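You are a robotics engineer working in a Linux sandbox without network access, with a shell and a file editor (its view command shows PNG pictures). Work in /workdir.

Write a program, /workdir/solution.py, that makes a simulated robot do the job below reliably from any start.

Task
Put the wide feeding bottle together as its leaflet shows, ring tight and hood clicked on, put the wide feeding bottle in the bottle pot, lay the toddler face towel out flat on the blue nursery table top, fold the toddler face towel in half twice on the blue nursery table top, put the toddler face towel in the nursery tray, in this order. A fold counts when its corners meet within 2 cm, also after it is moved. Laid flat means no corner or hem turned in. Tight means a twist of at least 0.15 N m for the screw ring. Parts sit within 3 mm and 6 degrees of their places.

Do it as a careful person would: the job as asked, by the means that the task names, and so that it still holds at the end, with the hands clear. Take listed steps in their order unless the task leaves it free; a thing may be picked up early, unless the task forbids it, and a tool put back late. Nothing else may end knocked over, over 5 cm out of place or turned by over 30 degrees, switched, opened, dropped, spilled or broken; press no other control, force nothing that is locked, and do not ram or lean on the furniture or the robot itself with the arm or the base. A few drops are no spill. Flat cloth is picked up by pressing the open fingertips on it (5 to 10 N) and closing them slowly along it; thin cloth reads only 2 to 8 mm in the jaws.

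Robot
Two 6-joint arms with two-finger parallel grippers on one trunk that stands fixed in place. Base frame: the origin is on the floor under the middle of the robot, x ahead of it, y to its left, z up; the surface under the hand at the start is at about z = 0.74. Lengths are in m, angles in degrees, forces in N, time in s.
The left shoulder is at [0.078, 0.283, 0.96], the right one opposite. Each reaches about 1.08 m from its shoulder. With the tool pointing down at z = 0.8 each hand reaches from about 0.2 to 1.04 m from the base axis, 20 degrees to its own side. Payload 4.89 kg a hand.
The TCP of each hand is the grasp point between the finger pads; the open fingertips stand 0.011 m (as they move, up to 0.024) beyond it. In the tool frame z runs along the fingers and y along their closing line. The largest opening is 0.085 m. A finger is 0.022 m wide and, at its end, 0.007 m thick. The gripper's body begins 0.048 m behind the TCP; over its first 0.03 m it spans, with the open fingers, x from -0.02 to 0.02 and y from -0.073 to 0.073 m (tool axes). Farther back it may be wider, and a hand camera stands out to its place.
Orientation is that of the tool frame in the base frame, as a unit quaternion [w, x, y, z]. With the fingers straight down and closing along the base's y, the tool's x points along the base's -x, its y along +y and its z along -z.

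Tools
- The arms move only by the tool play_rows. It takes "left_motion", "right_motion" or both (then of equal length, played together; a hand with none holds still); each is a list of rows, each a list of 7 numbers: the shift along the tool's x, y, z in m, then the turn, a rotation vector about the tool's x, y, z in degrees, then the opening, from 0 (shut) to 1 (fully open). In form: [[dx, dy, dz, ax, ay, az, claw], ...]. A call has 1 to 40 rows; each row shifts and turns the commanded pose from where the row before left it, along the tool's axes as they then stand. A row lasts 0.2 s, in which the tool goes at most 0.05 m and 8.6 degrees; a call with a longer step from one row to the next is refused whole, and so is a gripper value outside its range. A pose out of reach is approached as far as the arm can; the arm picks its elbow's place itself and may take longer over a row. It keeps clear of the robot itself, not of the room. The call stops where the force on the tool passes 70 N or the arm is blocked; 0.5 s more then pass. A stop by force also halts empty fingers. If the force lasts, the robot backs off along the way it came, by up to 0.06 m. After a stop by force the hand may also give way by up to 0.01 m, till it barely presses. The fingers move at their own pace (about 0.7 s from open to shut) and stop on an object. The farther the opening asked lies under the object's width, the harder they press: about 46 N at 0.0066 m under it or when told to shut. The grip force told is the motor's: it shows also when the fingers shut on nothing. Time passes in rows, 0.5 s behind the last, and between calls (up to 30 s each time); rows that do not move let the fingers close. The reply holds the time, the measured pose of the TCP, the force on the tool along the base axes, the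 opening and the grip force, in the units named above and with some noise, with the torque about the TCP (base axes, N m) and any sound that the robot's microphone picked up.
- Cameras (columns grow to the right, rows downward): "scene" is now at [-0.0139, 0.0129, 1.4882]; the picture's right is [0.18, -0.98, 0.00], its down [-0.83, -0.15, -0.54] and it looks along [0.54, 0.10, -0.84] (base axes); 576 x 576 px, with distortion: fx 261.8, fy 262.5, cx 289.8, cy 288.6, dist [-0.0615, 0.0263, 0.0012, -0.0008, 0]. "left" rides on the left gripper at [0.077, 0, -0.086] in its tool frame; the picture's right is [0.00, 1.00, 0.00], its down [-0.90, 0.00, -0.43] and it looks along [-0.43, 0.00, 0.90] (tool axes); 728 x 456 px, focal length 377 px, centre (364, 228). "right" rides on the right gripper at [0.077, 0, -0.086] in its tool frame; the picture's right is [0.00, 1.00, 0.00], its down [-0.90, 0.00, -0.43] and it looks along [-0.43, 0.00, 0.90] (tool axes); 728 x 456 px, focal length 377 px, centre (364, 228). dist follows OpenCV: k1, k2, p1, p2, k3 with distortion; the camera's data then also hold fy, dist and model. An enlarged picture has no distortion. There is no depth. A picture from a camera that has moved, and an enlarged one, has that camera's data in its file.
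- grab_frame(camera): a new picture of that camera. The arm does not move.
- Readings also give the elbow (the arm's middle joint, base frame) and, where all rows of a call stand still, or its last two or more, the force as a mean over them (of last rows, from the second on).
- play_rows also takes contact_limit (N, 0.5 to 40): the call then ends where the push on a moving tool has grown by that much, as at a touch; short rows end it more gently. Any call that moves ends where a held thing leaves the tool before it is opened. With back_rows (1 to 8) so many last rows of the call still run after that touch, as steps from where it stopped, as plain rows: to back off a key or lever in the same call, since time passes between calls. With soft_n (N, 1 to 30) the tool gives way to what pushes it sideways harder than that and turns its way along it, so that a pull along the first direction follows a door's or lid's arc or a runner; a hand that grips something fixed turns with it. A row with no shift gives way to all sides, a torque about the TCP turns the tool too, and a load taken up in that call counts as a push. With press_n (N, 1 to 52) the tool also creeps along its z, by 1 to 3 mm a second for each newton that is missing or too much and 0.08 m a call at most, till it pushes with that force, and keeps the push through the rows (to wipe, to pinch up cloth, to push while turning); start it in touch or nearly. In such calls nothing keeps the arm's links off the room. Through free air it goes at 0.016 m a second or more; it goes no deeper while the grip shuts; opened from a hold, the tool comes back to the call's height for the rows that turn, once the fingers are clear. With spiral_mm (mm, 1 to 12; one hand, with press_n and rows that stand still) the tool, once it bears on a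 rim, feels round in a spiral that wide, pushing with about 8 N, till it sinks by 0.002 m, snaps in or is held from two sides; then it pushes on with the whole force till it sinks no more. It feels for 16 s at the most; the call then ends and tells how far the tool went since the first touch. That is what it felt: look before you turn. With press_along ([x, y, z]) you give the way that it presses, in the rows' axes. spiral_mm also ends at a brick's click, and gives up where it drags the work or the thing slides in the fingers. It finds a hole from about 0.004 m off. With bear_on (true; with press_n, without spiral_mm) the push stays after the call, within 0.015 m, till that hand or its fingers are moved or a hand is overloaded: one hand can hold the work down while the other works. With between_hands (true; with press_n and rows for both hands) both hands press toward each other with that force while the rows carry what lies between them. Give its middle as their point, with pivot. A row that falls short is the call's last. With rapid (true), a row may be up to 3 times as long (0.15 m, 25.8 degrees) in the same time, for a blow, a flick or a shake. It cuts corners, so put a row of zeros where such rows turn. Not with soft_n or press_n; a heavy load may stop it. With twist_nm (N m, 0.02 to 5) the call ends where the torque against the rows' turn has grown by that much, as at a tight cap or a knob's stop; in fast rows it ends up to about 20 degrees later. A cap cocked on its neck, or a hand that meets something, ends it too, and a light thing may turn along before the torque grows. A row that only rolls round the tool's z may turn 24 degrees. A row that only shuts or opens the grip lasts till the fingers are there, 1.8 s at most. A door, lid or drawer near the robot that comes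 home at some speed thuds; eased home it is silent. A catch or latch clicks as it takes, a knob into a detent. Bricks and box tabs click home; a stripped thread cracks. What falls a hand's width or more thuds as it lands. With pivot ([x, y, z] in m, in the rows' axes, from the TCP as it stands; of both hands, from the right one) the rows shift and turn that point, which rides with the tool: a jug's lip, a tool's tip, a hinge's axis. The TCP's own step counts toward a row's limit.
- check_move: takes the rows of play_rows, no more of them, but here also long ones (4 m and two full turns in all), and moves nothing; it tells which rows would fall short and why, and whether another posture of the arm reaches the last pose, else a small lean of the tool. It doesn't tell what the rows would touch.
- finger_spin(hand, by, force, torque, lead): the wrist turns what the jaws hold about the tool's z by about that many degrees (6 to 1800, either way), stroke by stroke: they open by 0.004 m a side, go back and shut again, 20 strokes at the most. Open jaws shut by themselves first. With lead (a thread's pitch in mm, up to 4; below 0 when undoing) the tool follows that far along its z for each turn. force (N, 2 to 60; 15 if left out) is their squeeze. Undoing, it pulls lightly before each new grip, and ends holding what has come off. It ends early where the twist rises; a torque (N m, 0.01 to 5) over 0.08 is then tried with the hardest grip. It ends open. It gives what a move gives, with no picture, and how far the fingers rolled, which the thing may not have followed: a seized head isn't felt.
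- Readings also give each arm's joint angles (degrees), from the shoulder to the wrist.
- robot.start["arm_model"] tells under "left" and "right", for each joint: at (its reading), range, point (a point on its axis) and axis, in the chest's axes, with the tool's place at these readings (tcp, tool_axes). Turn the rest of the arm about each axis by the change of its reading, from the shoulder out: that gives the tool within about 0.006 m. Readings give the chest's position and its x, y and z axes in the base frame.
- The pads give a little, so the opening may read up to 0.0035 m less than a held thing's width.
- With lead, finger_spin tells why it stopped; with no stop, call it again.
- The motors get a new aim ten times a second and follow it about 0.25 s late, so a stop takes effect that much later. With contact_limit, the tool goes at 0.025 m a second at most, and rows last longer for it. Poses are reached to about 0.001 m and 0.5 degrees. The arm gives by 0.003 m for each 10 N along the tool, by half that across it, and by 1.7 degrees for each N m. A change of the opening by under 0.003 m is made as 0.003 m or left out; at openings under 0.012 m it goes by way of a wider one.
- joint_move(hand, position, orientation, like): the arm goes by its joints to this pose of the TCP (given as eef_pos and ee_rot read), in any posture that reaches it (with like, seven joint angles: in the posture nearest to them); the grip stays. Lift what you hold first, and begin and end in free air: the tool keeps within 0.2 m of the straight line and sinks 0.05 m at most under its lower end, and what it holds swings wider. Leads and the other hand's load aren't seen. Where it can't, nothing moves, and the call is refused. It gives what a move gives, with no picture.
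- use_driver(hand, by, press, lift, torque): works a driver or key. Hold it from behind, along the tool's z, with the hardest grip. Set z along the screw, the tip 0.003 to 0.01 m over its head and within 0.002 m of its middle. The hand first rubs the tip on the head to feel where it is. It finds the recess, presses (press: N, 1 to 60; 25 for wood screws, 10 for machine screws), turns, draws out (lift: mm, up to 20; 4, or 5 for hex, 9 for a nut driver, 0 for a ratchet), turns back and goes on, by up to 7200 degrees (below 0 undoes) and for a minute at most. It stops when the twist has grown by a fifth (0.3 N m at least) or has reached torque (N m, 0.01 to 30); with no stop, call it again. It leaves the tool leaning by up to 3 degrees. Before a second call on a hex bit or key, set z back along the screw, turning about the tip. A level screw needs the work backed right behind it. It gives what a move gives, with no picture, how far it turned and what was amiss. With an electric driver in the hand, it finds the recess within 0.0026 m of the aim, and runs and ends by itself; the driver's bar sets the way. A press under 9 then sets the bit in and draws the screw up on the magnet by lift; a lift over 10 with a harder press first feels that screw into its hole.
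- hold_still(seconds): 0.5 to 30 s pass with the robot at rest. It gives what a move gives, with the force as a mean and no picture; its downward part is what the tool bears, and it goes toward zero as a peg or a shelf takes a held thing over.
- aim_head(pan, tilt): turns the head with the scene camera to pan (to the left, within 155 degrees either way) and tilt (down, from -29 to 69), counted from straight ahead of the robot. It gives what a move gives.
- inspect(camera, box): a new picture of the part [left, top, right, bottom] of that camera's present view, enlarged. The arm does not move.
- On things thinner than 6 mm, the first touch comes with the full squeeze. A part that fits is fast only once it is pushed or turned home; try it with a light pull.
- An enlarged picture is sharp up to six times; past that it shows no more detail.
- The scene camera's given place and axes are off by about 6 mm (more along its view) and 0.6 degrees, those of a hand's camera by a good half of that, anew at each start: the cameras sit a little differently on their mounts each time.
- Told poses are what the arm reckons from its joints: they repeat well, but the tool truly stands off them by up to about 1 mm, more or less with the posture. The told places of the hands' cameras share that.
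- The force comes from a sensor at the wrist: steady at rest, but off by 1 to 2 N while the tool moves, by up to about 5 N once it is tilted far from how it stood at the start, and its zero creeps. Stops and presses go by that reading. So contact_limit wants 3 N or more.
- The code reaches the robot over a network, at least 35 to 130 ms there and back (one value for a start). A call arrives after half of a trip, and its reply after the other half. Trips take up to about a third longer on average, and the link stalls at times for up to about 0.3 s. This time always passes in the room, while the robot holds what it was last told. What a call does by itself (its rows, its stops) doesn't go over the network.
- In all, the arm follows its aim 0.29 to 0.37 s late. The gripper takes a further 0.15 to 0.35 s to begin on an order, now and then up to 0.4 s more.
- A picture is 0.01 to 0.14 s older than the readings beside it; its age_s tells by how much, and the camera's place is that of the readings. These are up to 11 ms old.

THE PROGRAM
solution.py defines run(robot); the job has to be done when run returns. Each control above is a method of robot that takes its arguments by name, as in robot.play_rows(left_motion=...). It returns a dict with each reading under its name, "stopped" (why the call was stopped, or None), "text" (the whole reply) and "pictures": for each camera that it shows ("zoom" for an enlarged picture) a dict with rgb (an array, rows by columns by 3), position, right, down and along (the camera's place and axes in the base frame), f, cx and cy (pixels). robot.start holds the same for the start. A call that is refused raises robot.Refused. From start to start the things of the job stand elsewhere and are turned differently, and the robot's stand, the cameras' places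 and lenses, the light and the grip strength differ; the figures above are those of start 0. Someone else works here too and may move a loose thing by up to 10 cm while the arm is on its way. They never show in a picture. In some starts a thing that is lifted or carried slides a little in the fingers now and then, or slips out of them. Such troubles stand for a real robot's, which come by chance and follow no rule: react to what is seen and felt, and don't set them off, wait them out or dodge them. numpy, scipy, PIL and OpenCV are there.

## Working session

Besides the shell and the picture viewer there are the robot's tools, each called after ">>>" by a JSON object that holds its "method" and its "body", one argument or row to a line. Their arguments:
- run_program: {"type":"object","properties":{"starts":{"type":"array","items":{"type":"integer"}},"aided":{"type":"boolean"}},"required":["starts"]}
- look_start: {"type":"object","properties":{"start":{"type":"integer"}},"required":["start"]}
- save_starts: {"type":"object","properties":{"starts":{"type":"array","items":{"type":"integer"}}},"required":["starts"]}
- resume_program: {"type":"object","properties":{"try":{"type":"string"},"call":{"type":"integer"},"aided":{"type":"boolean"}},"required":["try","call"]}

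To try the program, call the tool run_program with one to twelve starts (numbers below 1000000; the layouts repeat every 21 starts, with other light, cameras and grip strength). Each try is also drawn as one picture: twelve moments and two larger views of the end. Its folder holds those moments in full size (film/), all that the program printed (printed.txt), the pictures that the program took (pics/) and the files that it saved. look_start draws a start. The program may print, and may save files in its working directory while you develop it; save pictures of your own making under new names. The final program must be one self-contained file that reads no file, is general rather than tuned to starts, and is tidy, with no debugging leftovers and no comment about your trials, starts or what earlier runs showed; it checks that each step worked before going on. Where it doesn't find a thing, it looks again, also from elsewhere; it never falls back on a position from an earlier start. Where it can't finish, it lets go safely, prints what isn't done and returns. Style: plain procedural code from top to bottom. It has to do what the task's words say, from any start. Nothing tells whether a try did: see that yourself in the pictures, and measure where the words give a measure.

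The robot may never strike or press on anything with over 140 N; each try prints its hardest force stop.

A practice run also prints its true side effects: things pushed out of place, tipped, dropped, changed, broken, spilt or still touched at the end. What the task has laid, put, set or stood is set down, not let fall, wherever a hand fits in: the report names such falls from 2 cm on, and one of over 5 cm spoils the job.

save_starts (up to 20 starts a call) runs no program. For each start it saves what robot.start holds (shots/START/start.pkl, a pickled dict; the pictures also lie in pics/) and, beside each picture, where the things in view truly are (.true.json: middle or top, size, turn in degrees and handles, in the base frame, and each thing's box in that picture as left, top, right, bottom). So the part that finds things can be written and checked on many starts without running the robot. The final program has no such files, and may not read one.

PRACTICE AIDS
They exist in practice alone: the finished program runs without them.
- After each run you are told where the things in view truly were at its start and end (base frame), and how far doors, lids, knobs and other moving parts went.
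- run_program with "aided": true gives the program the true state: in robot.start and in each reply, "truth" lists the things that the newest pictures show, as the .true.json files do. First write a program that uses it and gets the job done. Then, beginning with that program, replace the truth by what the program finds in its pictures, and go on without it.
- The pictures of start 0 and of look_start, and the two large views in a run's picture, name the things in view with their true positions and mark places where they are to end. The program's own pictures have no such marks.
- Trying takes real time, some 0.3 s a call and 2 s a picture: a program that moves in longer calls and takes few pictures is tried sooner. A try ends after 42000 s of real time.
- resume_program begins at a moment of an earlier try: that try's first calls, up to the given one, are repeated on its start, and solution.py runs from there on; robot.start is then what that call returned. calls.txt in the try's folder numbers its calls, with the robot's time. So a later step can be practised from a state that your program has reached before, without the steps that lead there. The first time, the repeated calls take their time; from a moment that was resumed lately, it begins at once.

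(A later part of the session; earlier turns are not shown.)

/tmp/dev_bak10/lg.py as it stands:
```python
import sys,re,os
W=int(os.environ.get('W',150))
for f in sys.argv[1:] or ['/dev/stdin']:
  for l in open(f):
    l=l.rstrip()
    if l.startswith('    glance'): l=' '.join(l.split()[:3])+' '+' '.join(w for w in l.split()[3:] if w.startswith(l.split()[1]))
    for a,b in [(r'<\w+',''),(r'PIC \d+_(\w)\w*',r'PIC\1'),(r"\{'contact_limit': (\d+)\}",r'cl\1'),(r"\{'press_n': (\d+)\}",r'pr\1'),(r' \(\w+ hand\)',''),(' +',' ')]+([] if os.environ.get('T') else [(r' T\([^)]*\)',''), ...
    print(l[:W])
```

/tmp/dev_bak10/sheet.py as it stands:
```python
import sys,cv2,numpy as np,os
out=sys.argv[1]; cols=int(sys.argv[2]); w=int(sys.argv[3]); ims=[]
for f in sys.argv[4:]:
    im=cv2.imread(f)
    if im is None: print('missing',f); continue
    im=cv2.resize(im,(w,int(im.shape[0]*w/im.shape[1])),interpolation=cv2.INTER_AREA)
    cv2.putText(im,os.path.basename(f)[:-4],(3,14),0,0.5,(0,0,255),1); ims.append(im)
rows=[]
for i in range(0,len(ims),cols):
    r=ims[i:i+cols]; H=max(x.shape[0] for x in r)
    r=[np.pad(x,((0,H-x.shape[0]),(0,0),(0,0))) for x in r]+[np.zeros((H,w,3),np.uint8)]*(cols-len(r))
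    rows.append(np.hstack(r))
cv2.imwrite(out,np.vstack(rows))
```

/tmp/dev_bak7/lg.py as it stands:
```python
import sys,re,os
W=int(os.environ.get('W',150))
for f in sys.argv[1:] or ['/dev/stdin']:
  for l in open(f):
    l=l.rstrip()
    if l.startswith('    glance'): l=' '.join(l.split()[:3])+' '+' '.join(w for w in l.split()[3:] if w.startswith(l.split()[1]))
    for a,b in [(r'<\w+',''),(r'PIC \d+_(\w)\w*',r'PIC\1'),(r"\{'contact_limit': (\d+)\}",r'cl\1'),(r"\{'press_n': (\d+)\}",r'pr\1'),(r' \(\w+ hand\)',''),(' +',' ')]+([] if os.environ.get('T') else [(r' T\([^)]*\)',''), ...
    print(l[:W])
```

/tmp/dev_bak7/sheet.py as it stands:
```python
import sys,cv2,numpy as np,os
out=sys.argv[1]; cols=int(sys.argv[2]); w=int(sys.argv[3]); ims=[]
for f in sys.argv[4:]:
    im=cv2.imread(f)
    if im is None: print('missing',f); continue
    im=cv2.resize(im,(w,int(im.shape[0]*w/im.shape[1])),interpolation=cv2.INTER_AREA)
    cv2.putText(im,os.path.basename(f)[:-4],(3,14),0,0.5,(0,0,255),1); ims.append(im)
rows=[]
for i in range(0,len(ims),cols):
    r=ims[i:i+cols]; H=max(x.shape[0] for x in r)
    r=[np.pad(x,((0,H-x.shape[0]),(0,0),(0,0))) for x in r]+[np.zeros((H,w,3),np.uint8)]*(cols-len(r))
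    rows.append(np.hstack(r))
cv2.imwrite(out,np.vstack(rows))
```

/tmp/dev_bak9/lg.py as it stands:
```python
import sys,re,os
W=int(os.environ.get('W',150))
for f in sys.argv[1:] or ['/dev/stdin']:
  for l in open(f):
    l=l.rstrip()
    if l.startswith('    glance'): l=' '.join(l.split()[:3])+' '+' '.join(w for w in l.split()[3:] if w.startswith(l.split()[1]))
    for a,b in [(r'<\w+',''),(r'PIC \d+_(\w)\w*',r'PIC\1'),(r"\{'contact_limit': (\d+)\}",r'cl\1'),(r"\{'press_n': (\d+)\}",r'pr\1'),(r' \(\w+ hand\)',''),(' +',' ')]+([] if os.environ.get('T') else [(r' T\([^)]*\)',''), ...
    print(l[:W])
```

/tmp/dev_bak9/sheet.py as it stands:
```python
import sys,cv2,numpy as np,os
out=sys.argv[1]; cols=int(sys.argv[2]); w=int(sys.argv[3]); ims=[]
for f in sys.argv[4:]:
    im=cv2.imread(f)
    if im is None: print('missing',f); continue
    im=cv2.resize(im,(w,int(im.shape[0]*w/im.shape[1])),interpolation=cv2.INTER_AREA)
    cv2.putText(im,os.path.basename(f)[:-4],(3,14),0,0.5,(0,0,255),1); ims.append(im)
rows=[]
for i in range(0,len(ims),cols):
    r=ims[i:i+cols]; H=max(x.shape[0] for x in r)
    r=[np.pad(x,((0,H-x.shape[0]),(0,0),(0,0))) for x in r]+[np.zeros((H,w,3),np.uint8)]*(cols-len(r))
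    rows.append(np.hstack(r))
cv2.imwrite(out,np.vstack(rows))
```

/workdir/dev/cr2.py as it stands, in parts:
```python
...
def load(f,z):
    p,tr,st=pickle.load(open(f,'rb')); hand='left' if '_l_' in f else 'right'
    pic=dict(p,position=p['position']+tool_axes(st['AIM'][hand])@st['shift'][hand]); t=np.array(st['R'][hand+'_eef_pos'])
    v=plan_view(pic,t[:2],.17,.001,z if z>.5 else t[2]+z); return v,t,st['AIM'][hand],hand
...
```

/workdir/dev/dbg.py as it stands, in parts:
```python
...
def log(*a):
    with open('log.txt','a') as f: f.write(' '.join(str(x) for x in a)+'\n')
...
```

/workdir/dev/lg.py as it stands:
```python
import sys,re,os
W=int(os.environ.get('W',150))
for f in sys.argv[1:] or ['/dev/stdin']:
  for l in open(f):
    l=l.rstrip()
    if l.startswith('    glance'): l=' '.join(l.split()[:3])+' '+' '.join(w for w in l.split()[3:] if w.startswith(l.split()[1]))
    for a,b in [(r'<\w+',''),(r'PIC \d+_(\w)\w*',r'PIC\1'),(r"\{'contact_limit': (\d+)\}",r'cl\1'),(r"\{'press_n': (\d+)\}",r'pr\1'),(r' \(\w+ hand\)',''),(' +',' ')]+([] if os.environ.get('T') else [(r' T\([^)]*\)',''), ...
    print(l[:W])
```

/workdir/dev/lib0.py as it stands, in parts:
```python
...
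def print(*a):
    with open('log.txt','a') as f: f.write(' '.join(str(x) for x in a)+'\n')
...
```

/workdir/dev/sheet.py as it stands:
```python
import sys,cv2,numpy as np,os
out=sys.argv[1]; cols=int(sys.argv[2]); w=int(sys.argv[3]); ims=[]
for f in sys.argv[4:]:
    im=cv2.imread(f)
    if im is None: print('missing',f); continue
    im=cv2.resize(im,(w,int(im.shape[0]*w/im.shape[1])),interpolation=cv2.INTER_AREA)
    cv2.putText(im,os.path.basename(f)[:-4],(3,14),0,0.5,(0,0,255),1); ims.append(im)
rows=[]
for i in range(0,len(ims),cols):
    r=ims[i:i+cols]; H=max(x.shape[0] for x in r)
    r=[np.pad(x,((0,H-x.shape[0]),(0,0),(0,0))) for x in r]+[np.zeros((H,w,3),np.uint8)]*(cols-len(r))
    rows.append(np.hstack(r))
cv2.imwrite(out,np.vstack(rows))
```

```bash
cd /workdir; grep END runs/026*/log.txt; cat > dev/tl.sh <<'E'
#!/bin/bash
# brief towel log
for d in "$@"; do echo "=== $d"; W=${W:-165} python3 /workdir/dev/lg.py $d/log.txt | sed -E 's/ (bottle|sleeve|vent|teat|ring|hood|pot)\([^)]*\)//g' | sed -n '/CLEARED\|BOTTLE DONE/,/Traceback/p' | grep -v -E "^#[0-9]+ PIC.$|survey|hover|park|pinch:|look:|PIC[lr] |change_hands:|take_diagonal:|box_of|let_go:|draw_taut:|lay_flat:|towel_place|pinch_middle:" | awk '/lowest_tip \(/{l=$0;next} /take_lowest_tip:/{if(l!=""){print $1,$2,"tip",$4,$5; l=""}; next} {print}'; done
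E
chmod +x dev/tl.sh; dev/tl.sh runs/026_start{0,9,11}
```

```text
runs/026_start0/log.txt:END wall 3607
runs/026_start11/log.txt:END wall 3614
runs/026_start14/log.txt:END wall 3627
runs/026_start20/log.txt:END wall 3622
runs/026_start7/log.txt:END wall 2736
runs/026_start9/log.txt:END wall 3649
=== runs/026_start0
CLEARED
 look_at_towel area 0.0222 (449,476|116) (472,451|145) (585,404|85) (621,428|79) (626,487|148) (638,519|136) (639,563|97) (500,567|136) (466,566|107)
 look_at_towel area 0.0203 (429,457|118) (453,432|144) (559,387|87) (594,410|76) (598,467|157) (610,496|139) (611,540|95) (478,544|137) (445,542|106)
#46 105s tip R(591,86.7,1264) o3.6
 change_hands length 0.168
#58 122s tip L(614.4,-25.8,1135.5) o2.8
 change_hands length 0.300
#71 141s tip R(610.6,25.8,1104.8) o2.8
 change_hands length 0.330
#84 161s tip L(541,-10.7,1083.4) o3.6
 take_diagonal => True
 draw_taut 0.438
#87 PICs towel (508,197,993) (521,372,1182) (515,73,1064) (525,-100,1130) open 0.18
#88 176s draw_out:1343 L(607.1,330.7,820.4) o3.2 F0.3 R(572.6,-73.4,820.1) o2.4 F0.5
#89 PICs towel (447,212,743) (608,349,833) (492,66,743) (575,-89,781) open 0.39
 hem_shows (450,205|91) 0.037
 corner_below d(0.1,0.9) 90
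#99 PICs towel (487,223,757) (615,305,756) (480,69,763) (570,-89,780) open 0.46
 pinch_corners => True
 draw_taut 0.312
#103 PICs towel (520,308,1146) (517,267,912) (631,-9,1025) (512,-32,1132) open 0.17
#104 208s draw_out:1343 L(637.5,277.8,779.7) o4.0 F0.4 R(612.2,-27.2,780.6) o2.4 F-0.1
#105 PICs towel (630,296,758) (402,259,749) (557,55,743) (590,-37,746) open 0.65
#108 PICs towel (648,298,761) (402,259,749) (557,55,743) (582,-29,765) open 0.7
 look_at_towel area 0.0614 (451,46|137) (597,-30|98) (659,-18|78) (663,296|71) (406,253|96)
#130 253s tip R(628.2,17.8,1222.8) o2.8
 change_hands length 0.220
Traceback (most recent call last):
=== runs/026_start9
CLEARED
 look_at_towel area 0.0206 (464,508|25) (489,436|118) (504,407|54) (554,415|177) (618,428|7) (592,447|177) (617,439|48) (620,490|167) (621,524|56) (629,519|26) (637,
 look_at_towel area 0.0188 (443,486|24) (467,419|119) (483,390|57) (520,394|131) (592,410|4) (590,421|65) (595,503|56) (605,498|20) (609,543|95) (472,549|126) (440,5
#47 115s tip R(588.1,40.6,1158.5) o3.2
 change_hands length 0.275
#60 138s tip L(533.2,-37.2,1064.1) o3.2
 take_diagonal => True
 draw_taut 0.441
#63 PICs towel (531,97,977) (527,-94,1161) (548,201,1057) (526,383,1153) open 0.2
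#64 153s draw_out:1343 L(595,344,820.8) o3.2 F0 R(594.5,-67.6,819.6) o2.8 F0.8
#65 PICs towel (433,93,743) (594,-80,811) (525,209,743) (594,368,803) open 0.45
 hem_shows (435,91|93) 0.005
 corner_below d(-0.9,9.1) 91
#75 PICs towel (468,78,758) (658,-30,743) (510,223,745) (594,368,803) open 0.54
 pinch_corners => True
 draw_taut 0.299
#79 PICs towel (526,-28,1151) (516,-5,925) (496,315,994) (526,313,1152) open 0.14
#80 184s draw_out:1343 L(629.5,284.7,781.1) o3.2 F0.2 R(629.5,-10.7,780.9) o4.4 F0.3
#81 PICs towel (622,-29,764) (402,1,743) (485,329,744) (622,308,764) open 0.77
#84 PICs towel (667,-34,748) (402,1,743) (483,329,745) (605,267,749) open 0.89
 look_at_towel area 0.0785 (404,2|89) (669,-33|86) (669,278|93) (485,325|91)
#105 227s tip R(578.4,123.6,1225.2) o2.0
 change_hands length 0.211
#117 245s tip L(608.4,-2.2,1107.7) o2.4
 change_hands length 0.330
#130 264s tip R(555.3,-7.1,1092.8) o3.2
 take_diagonal => True
 draw_taut 0.436
Traceback (most recent call last):
=== runs/026_start11
CLEARED
 look_at_towel area 0.0237 (449,341|107) (507,298|143) (523,289|107) (557,269|138) (603,259|63) (619,288|43) (635,348|147) (635,376|134) (643,377|25) (653,419|102) (
 look_at_towel area 0.0218 (430,326|113) (484,286|149) (501,276|125) (532,258|139) (575,247|59) (595,276|37) (607,332|154) (607,359|147) (615,361|26) (621,406|100) (
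#49 112s tip R(590.3,1.8,1306.4) o7.3
 change_hands length 0.141
#61 132s tip L(606.2,4.3,1195.5) o3.9
 change_hands length 0.247
#74 150s tip R(581.2,38,1128.2) o2.8
 change_hands length 0.304
#87 168s tip L(636.9,-63.3,1092.9) o2.5
 change_hands length 0.341
#100 184s tip R(596,32.2,1092.5) o2.5
 change_hands length 0.341
#113 202s tip L(605.8,-66.5,1086.9) o2.5
 change_hands length 0.343
#126 221s tip R(572.3,76,1088.9) o3.9
 change_hands length 0.341
#139 239s tip L(631.3,-40,1077.4) o2.5
 take_diagonal => True
 draw_taut 0.438
#142 PICs towel (482,214,1159) (494,8,1002) (483,-258,1140) (474,-59,1037) open 0.17
#143 253s draw_out:1343 L(548.6,179.9,819.8) o2.5 F0.2 R(549.2,-231.2,821.2) o3.9 F0.3
#144 PICs towel (548,199,808) (421,-1,743) (550,-246,791) (449,-65,743) open 0.34
 hem_shows (423,1|90) 0.005
Traceback (most recent call last):
```

```bash
cd /workdir; cat > dev/ho.py <<'E'
"""handovers: which corner is in the holder, which is lowest"""
import sys,pickle,glob,numpy as np
num=lambda g:int(g.split('/')[-1].split('_')[0])
for d in sys.argv[1:]:
    fs=sorted(glob.glob(d+'/*_[lr]_take_lowest*.pkl'),key=num)
    for f,g in zip(fs,fs[1:]+['x/0_']):
        if num(g)==num(f)+2: continue
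        p,tr,st=pickle.load(open(f,'rb')); c=[q for q in tr if 'own_corners' in q]
        if not c: continue
        c=np.array(c[0]['own_corners']); h='right' if '_l_' in f else 'left'; t=np.array(st['R'][h+'_eef_pos'])
        dist=np.linalg.norm(c-t,axis=1)
        print(d[5:],num(f),'holder',h[0],'o%.1f'%(1000*st['R'][h+'_opening']),'dist',(dist*1000).round(),'drop',((t[2]-c[:,2])*1000).round(),'held',dist.argmin(),'lowest',c[:,2].argmin())
E
python3 dev/ho.py runs/026* runs/025_start{3,7};  dev/tl.sh runs/026_start{7,20,14}
```

```text
026_start0 45 holder l o9.6 dist [125. 155.  68. 188.] drop [ 93. 101. -38. 175.] held 2 lowest 3
026_start0 57 holder r o3.6 dist [180. 321. 224.  60.] drop [170. 316. 224.  59.] held 3 lowest 1
026_start0 70 holder l o2.4 dist [213.  22. 237. 361.] drop [212.  14. 231. 356.] held 1 lowest 3
026_start0 83 holder r o2.8 dist [313. 373. 143.  43.] drop [303. 367. 134.  43.] held 3 lowest 1
026_start0 129 holder l o4.0 dist [196. 176. 224. 250.] drop [194. 164. 219. 239.] held 1 lowest 3
026_start11 48 holder l o9.5 dist [117. 153.  81. 138.] drop [ 29. 111.  -7. 117.] held 2 lowest 3
026_start11 60 holder r o7.3 dist [275. 128.  99. 251.] drop [260. 119.  51. 246.] held 2 lowest 0
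026_start11 73 holder l o3.9 dist [ 30. 207. 316. 249.] drop [ 29. 205. 313. 228.] held 0 lowest 2
026_start11 86 holder r o2.8 dist [362. 238.  37. 227.] drop [357. 228.   4. 208.] held 2 lowest 0
026_start11 99 holder l o2.5 dist [ 20. 193. 363. 257.] drop [ 11. 188. 361. 235.] held 0 lowest 2
026_start11 112 holder r o2.5 dist [363. 243.  23. 219.] drop [362. 235.  14. 208.] held 2 lowest 0
026_start11 125 holder l o2.5 dist [ 20. 190. 360. 245.] drop [ 11. 187. 360. 224.] held 0 lowest 2
026_start11 138 holder r o3.9 dist [380. 260.  33. 197.] drop [375. 254.  33. 187.] held 2 lowest 0
026_start14 69 holder l o13.7 dist [207. 310. 100.  86.] drop [207. 304.  33.  82.] held 3 lowest 1
026_start14 82 holder r o2.7 dist [227.  31. 250. 369.] drop [226.  23. 231. 369.] held 1 lowest 3
026_start14 95 holder l o3.4 dist [246. 377. 240.  28.] drop [239. 367. 239.  28.] held 3 lowest 1
026_start14 128 holder r o2.7 dist [226.  33. 239. 357.] drop [224.  28. 212. 353.] held 1 lowest 3
026_start14 141 holder l o2.3 dist [275. 400. 269.  45.] drop [250. 398. 259.  44.] held 3 lowest 1
026_start20 45 holder l o9.3 dist [160. 216.  99.  80.] drop [115. 212.  21.  34.] held 3 lowest 1
026_start20 57 holder r o3.8 dist [223.  23. 224. 350.] drop [217.  22. 195. 342.] held 1 lowest 3
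026_start20 70 holder l o2.9 dist [258. 375. 225.  18.] drop [249. 367. 225.  11.] held 3 lowest 1
026_start7 46 holder l o8.4 dist [129. 170.  71. 157.] drop [ 99. 148.  -2. 132.] held 2 lowest 1
026_start7 58 holder r o3.8 dist [236. 334. 231.  81.] drop [233. 330. 228.  71.] held 3 lowest 1
026_start7 71 holder l o2.8 dist [166.  18. 303. 380.] drop [165.  18. 301. 374.] held 1 lowest 3
026_start7 82 holder l o2.8 dist [165.  18. 303. 380.] drop [164.  18. 301. 374.] held 1 lowest 3
026_start9 46 holder l o10.8 dist [206. 294.  93. 106.] drop [201. 292.  38. 103.] held 2 lowest 1
026_start9 59 holder r o3.2 dist [252.  15. 270. 398.] drop [228.  14. 268. 393.] held 1 lowest 3
026_start9 104 holder l o4.4 dist [158. 189. 234. 229.] drop [140. 171. 227. 219.] held 0 lowest 2
026_start9 116 holder r o2.0 dist [353. 237.  53. 158.] drop [346. 231. -31. 158.] held 2 lowest 0
026_start9 129 holder l o2.4 dist [ 23. 170. 370. 286.] drop [ 19. 149. 358. 279.] held 0 lowest 2
025_start3 42 holder l o13.6 dist [183. 276. 105.  92.] drop [173. 273.  48.  89.] held 3 lowest 1
025_start3 53 holder r o2.4 dist [183.  35. 320. 390.] drop [179.  35. 296. 388.] held 1 lowest 3
025_start7 44 holder l o10.9 dist [128. 147.  70. 134.] drop [ 88.  82.  -6. 117.] held 2 lowest 3
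025_start7 55 holder r o5.6 dist [186. 327. 244.  87.] drop [184. 311. 242.  85.] held 3 lowest 1
025_start7 66 holder l o5.3 dist [162.  33. 282. 352.] drop [161.  20. 281. 346.] held 1 lowest 3
025_start7 77 holder r o2.4 dist [333. 390. 153.  53.] drop [319. 384. 144.  48.] held 3 lowest 1
=== runs/026_start7
CLEARED
 look_at_towel area 0.0210 (579,369|125) (579,349|42) (632,253|118) (675,235|74) (725,283|89) (733,337|123) (736,366|127) (743,366|33) (752,412|96) (608,421|138) (58
 look_at_towel area 0.0193 (552,355|120) (554,335|42) (584,310|131) (604,243|120) (646,225|73) (693,271|86) (701,322|128) (722,391|96) (583,403|142) (557,396|134) (5
#47 100s tip R(562.1,104.6,1291.4) o3.8
 change_hands length 0.144
#59 119s tip L(622.2,-43.3,1120.3) o2.8
 change_hands length 0.314
#72 136s tip R(598.2,15.5,1077.4) o0.0
#74 PICs towel (555,81,1270) (577,73,1413) (611,56,1130) (607,14,1056) open 0.13
#83 148s tip R(631,20.9,1086.7) o2.8
 take_diagonal => True
 draw_taut 0.440
#86 PICs towel (626,19,1048) (606,201,1158) (618,-60,964) (612,-262,1128) open 0.2
#87 162s draw_out:1343 L(674,173.3,821.1) o2.8 F-0.4 R(674,-237.4,820.8) o2.4 F0
#88 PICs towel (594,22,743) (675,187,808) (491,-69,743) (677,-248,778) open 0.5
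 hem_shows (491,-69|92) 0.005
 corner_below d(1.2,9) 92
#98 PICs towel (585,39,743) (674,187,808) (525,-87,757) (700,-211,744) open 0.58
 pinch_corners => True
 draw_taut 0.312
#102 PICs towel (552,111,985) (606,138,1157) (605,-205,1147) (608,-181,924) open 0.12
#103 193s draw_out:1343 L(709,121.7,780.6) o2.8 F-0.8 R(708,-186.8,780.4) o4.6 F0.4
#104 PICs towel (552,164,744) (705,135,769) (700,-204,760) (481,-168,745) open 0.8
#107 PICs towel (551,163,743) (808,111,745) (737,-209,758) (480,-168,745) open 1.0
 look_at_towel area 0.0888 (481,-168|94) (748,-212|84) (808,107|88) (551,161|91)
FLAT
 corner_below d(-2.6,4) 91
 corner_below d(-8.9,8.2) 102
 outermost (807.2,113.7) way(-98.3,18.4)
 outermost (740.9,-209.9) way(-98.3,18.4)
#117 PICs towel (559,160,743) (768,117,759) (701,-200,772) (494,-172,745) open 0.88
#118 212s follow:1445 L(660.2,116.5,831.9) o4.9 F-0.7 R(598.4,-179.5,830.3) o4.9 F-0.2
 corner_below d(8.4,-1.4) 92
 corner_below d(5,-0.8) 90
 outermost (556.5,160.7) way(-98.3,18.4)
 outermost (484.8,-169.9) way(-98.3,18.4)
#121 214s follow:1445 L(608.9,121.7,779.9) o4.9 F1 R(544.6,-178.4,777.6) o4.9 F0.1
 fold_gauge none
 fold_gauge r front,back,side 64,77,4 d 140
#124 216s fold_lengthwise:1507 L(600.9,123.2,784.8) o4.9 F0.4 R(537.1,-177,782.5) o4.9 F-0.3
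#125 PICs towel (564,156,743) (613,134,768) (537,-192,779) (481,-170,745) open 0.53
 fold_lengthwise => False
#128 PICs towel (564,156,743) (570,141,758) (497,-185,748) (480,-170,743) open 0.53
END wall 2736
=== runs/026_start20
CLEARED
 look_at_towel area 0.0191 (542,313|116) (585,269|73) (661,309|54) (655,338|114) (669,308|1) (674,359|141) (659,408|76) (676,388|21) (678,430|109) (558,423|141) (531
 look_at_towel area 0.0176 (519,299|114) (561,257|73) (634,295|38) (628,322|115) (641,295|1) (646,343|144) (634,389|58) (648,372|19) (648,413|105) (533,404|138) (510
#46 103s tip R(624.3,41.5,1239.9) o3.8
 change_hands length 0.198
#58 122s tip L(545.6,-5.5,1111.1) o2.9
 change_hands length 0.327
#71 139s tip R(649.4,21.7,1083.5) o2.6
 take_diagonal => True
 draw_taut 0.437
#74 PICs towel (582,-11,1013) (577,-225,1170) (561,34,1022) (578,250,1168) open 0.14
#75 154s draw_out:1343 L(645.9,218.7,820.5) o2.6 F0.2 R(643.7,-188.3,820.2) o2.6 F0.3
#76 PICs towel (522,-10,745) (644,-210,821) (521,40,745) (645,236,819) open 0.34
 hem_shows (523,40|90) 0.182
 hem_shows (523,-11|96) 0.009
 corner_below d(-2.8,-13.8) 94
#86 PICs towel (513,-25,745) (644,-210,821) (548,56,762) (736,163,743) open 0.48
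 pinch_corners => True
 draw_taut 0.292
#90 PICs towel (543,-151,946) (577,-153,1171) (578,180,1156) (566,177,931) open 0.13
#91 185s draw_out:1343 L(680.3,158.3,778.9) o5.1 F-1.4 R(678.4,-128.4,779.7) o2.6 F0.6
#92 PICs towel (457,-153,745) (680,-150,781) (674,177,767) (461,184,744) open 0.84
#95 PICs towel (455,-152,745) (713,-162,745) (725,170,744) (461,184,744) open 1.0
 look_at_towel area 0.0874 (456,-152|97) (712,-161|90) (722,167|94) (461,181|87)
FLAT
 corner_below d(2.6,2.8) 93
 corner_below d(0.4,1.3) 89
 outermost (726.6,170.2) way(-99.9,4.3)
 outermost (716,-160) way(-99.9,4.3)
#105 PICs towel (461,-154,745) (676,-157,760) (685,171,757) (470,184,744) open 0.9
#106 206s follow:1445 L(577.7,151.7,830.3) o4.5 F0 R(571.2,-147.5,830.8) o3.8 F0.7
 corner_below d(10.1,1.9) 85
 corner_below d(-0.8,1.4) 93
 outermost (470.4,184.2) way(-99.9,4.3)
 outermost (453,-153.4) way(-99.9,4.3)
#109 208s follow:1445 L(530.1,153.8,778.6) o4.5 F1.2 R(513.5,-152.7,778.8) o3.8 F1.4
 fold_gauge l front,back,side 59,80,26 d 139
 fold_gauge r front,back,side 61,73,5 d 134
#112 210s swing_over:1465 L(515.8,153.2,778.6) o4.5 F1.4 R(504.1,-153.4,778.5) o3.8 F0.7
 fold_gauge l front,back,side 54,82,24 d 135
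 fold_gauge r front,back,side 58,75,2 d 133
#115 211s swing_over:1465 L(507.4,150.7,778.5) o4.5 F1.5 R(497.3,-153.4,778.6) o3.8 F0.3
 fold_gauge l front,back,side 54,81,24 d 135
 fold_gauge r front,back,side 57,76,2 d 132
#118 213s swing_over:1465 L(498.5,148.7,778.5) o4.5 F1.6 R(490.7,-152.7,778.7) o3.8 F1.5
#119 214s fold_lengthwise:1507 L(490.3,149.2,782.7) o4.5 F2.3 R(482.4,-152.5,783.4) o3.8 F-0.8
#120 PICs towel (434,-153,745) (491,-170,768) (500,167,764) (444,174,744) open 0.52
 layer_ends l at(454,177) top(-5,-10) reach(5,-3)
 layer_ends r at(440,-153) top(-11,13) reach(2,13)
 fold_lengthwise => True
 look_at_towel area 0.0469 (432,-152|116) (458,-170|137) (569,-171|90) (577,167|87) (442,170|86)
 corner_below d(5.1,1.9) 85
 outermost (444.7,173.6) way(-3.4,-99.9)
 outermost (444.7,173.6) way(-3.4,-99.9)
#135 PICs towel (435,-151,745) (452,-165,755) (455,125,792) (471,163,747) open 0.47
#136 237s follow:1445 L(496.8,-30.3,861.8) o6.4 F-0.3
 corner_below d(6.1,19.1) 123
 outermost (434.2,-163.9) way(-3.4,-99.9)
#138 240s follow:1445 L(495,-107.1,791.8) o6.4 F0.6
 fold_gauge l front,back,side 63,125,58 d 188
#140 241s swing_over:1465 L(495.6,-116.2,791.9) o6.4 F0.3
 fold_gauge l front,back,side 56,126,59 d 182
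 layer_ends l at(435,-170) top(-21,9) reach(-8,6)
 fold_across => True
 look_at_towel area 0.0242 (452,-169|133) (573,-169|87) (575,-21|117) (438,9|86) (428,-149|132)
Traceback (most recent call last):
=== runs/026_start14
CLEARED
 look_at_towel area 0.0233 (570,400|92) (617,359|69) (717,387|32) (728,398|29) (728,450|164) (729,494|50) (736,481|42) (744,529|101) (596,534|131) (559,533|100)
 look_at_towel area 0.0214 (546,383|91) (589,344|68) (686,371|32) (697,382|31) (697,430|161) (698,473|44) (705,462|39) (714,505|101) (569,513|132) (535,510|98)
#70 137s tip R(587.3,13.6,1155) o2.7
 change_hands length 0.280
#83 159s tip L(584.8,-66.8,1084.9) o3.4
 change_hands length 0.344
#96 175s tip R(625.8,10.9,1092) o2.7
 take_diagonal => True
 draw_taut 0.427
#99 PICs towel (624,67,1003) (604,-148,1152) (582,95,1011) (605,324,1145) open 0.16
#100 189s draw_out:1343 L(672.4,291.9,819.1) o3.0 F-0.5 R(671.5,-104.7,818.8) o2.7 F0
#101 PICs towel (542,73,744) (671,-133,802) (539,97,745) (673,308,795) open 0.36
 hem_shows (541,98|127) 0.000
 hem_shows (541,70|129) 0.000
 corner_below d(-5.6,-10.6) 132
#111 PICs towel (582,73,759) (671,-133,802) (577,93,758) (736,247,743) open 0.45
 pinch_corners => True
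 draw_taut 0.234
#115 PICs towel (655,26,948) (604,-51,1153) (604,225,1148) (523,226,929) open 0.19
#116 PICs towel (633,47,948) (604,-51,1153) (604,225,1148) (526,218,928) open 0.19
#129 230s tip L(622.8,-93,1101.9) o2.3
 change_hands length 0.331
#142 249s tip R(534.2,36.9,1057) o2.7
 take_diagonal => True
 draw_taut 0.437
#145 PICs towel (643,45,1052) (602,-144,1140) (619,128,950) (597,323,1121) open 0.21
#146 262s draw_out:1343 L(672.1,297.7,820.3) o2.3 F0.1 R(671.9,-110.6,819.1) o2.7 F-0.1
#147 PICs towel (598,40,743) (672,-132,789) (484,132,743) (668,313,775) open 0.54
 hem_shows (482,130|95) 0.010
 corner_below d(1.1,-0.9) 96
#157 PICs towel (590,30,746) (671,-131,789) (519,153,755) (690,280,745) open 0.6
 pinch_corners => True
Traceback (most recent call last):
```

```bash
cd /workdir
python3 dev/sheet.py /tmp/a.png 4 360 runs/026_start7/12[2]_*.jpg runs/026_start14/{101,147}_*.jpg runs/026_start20/076_*.jpg runs/026_start0/{089,103,105,108}_*.jpg runs/026_start9/{065,079,081,085}_*.jpg runs/026_start11/144*.jpg runs/026_start7/088*.jpg runs/026_start20/{124,143}*.jpg
```

```text
missing runs/026_start20/124*.jpg[ WARN:0@0.044] global loadsave.cpp:275 findDecoder imread_('runs/026_start20/124*.jpg'): can't open/read file: check file path/integrity
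```

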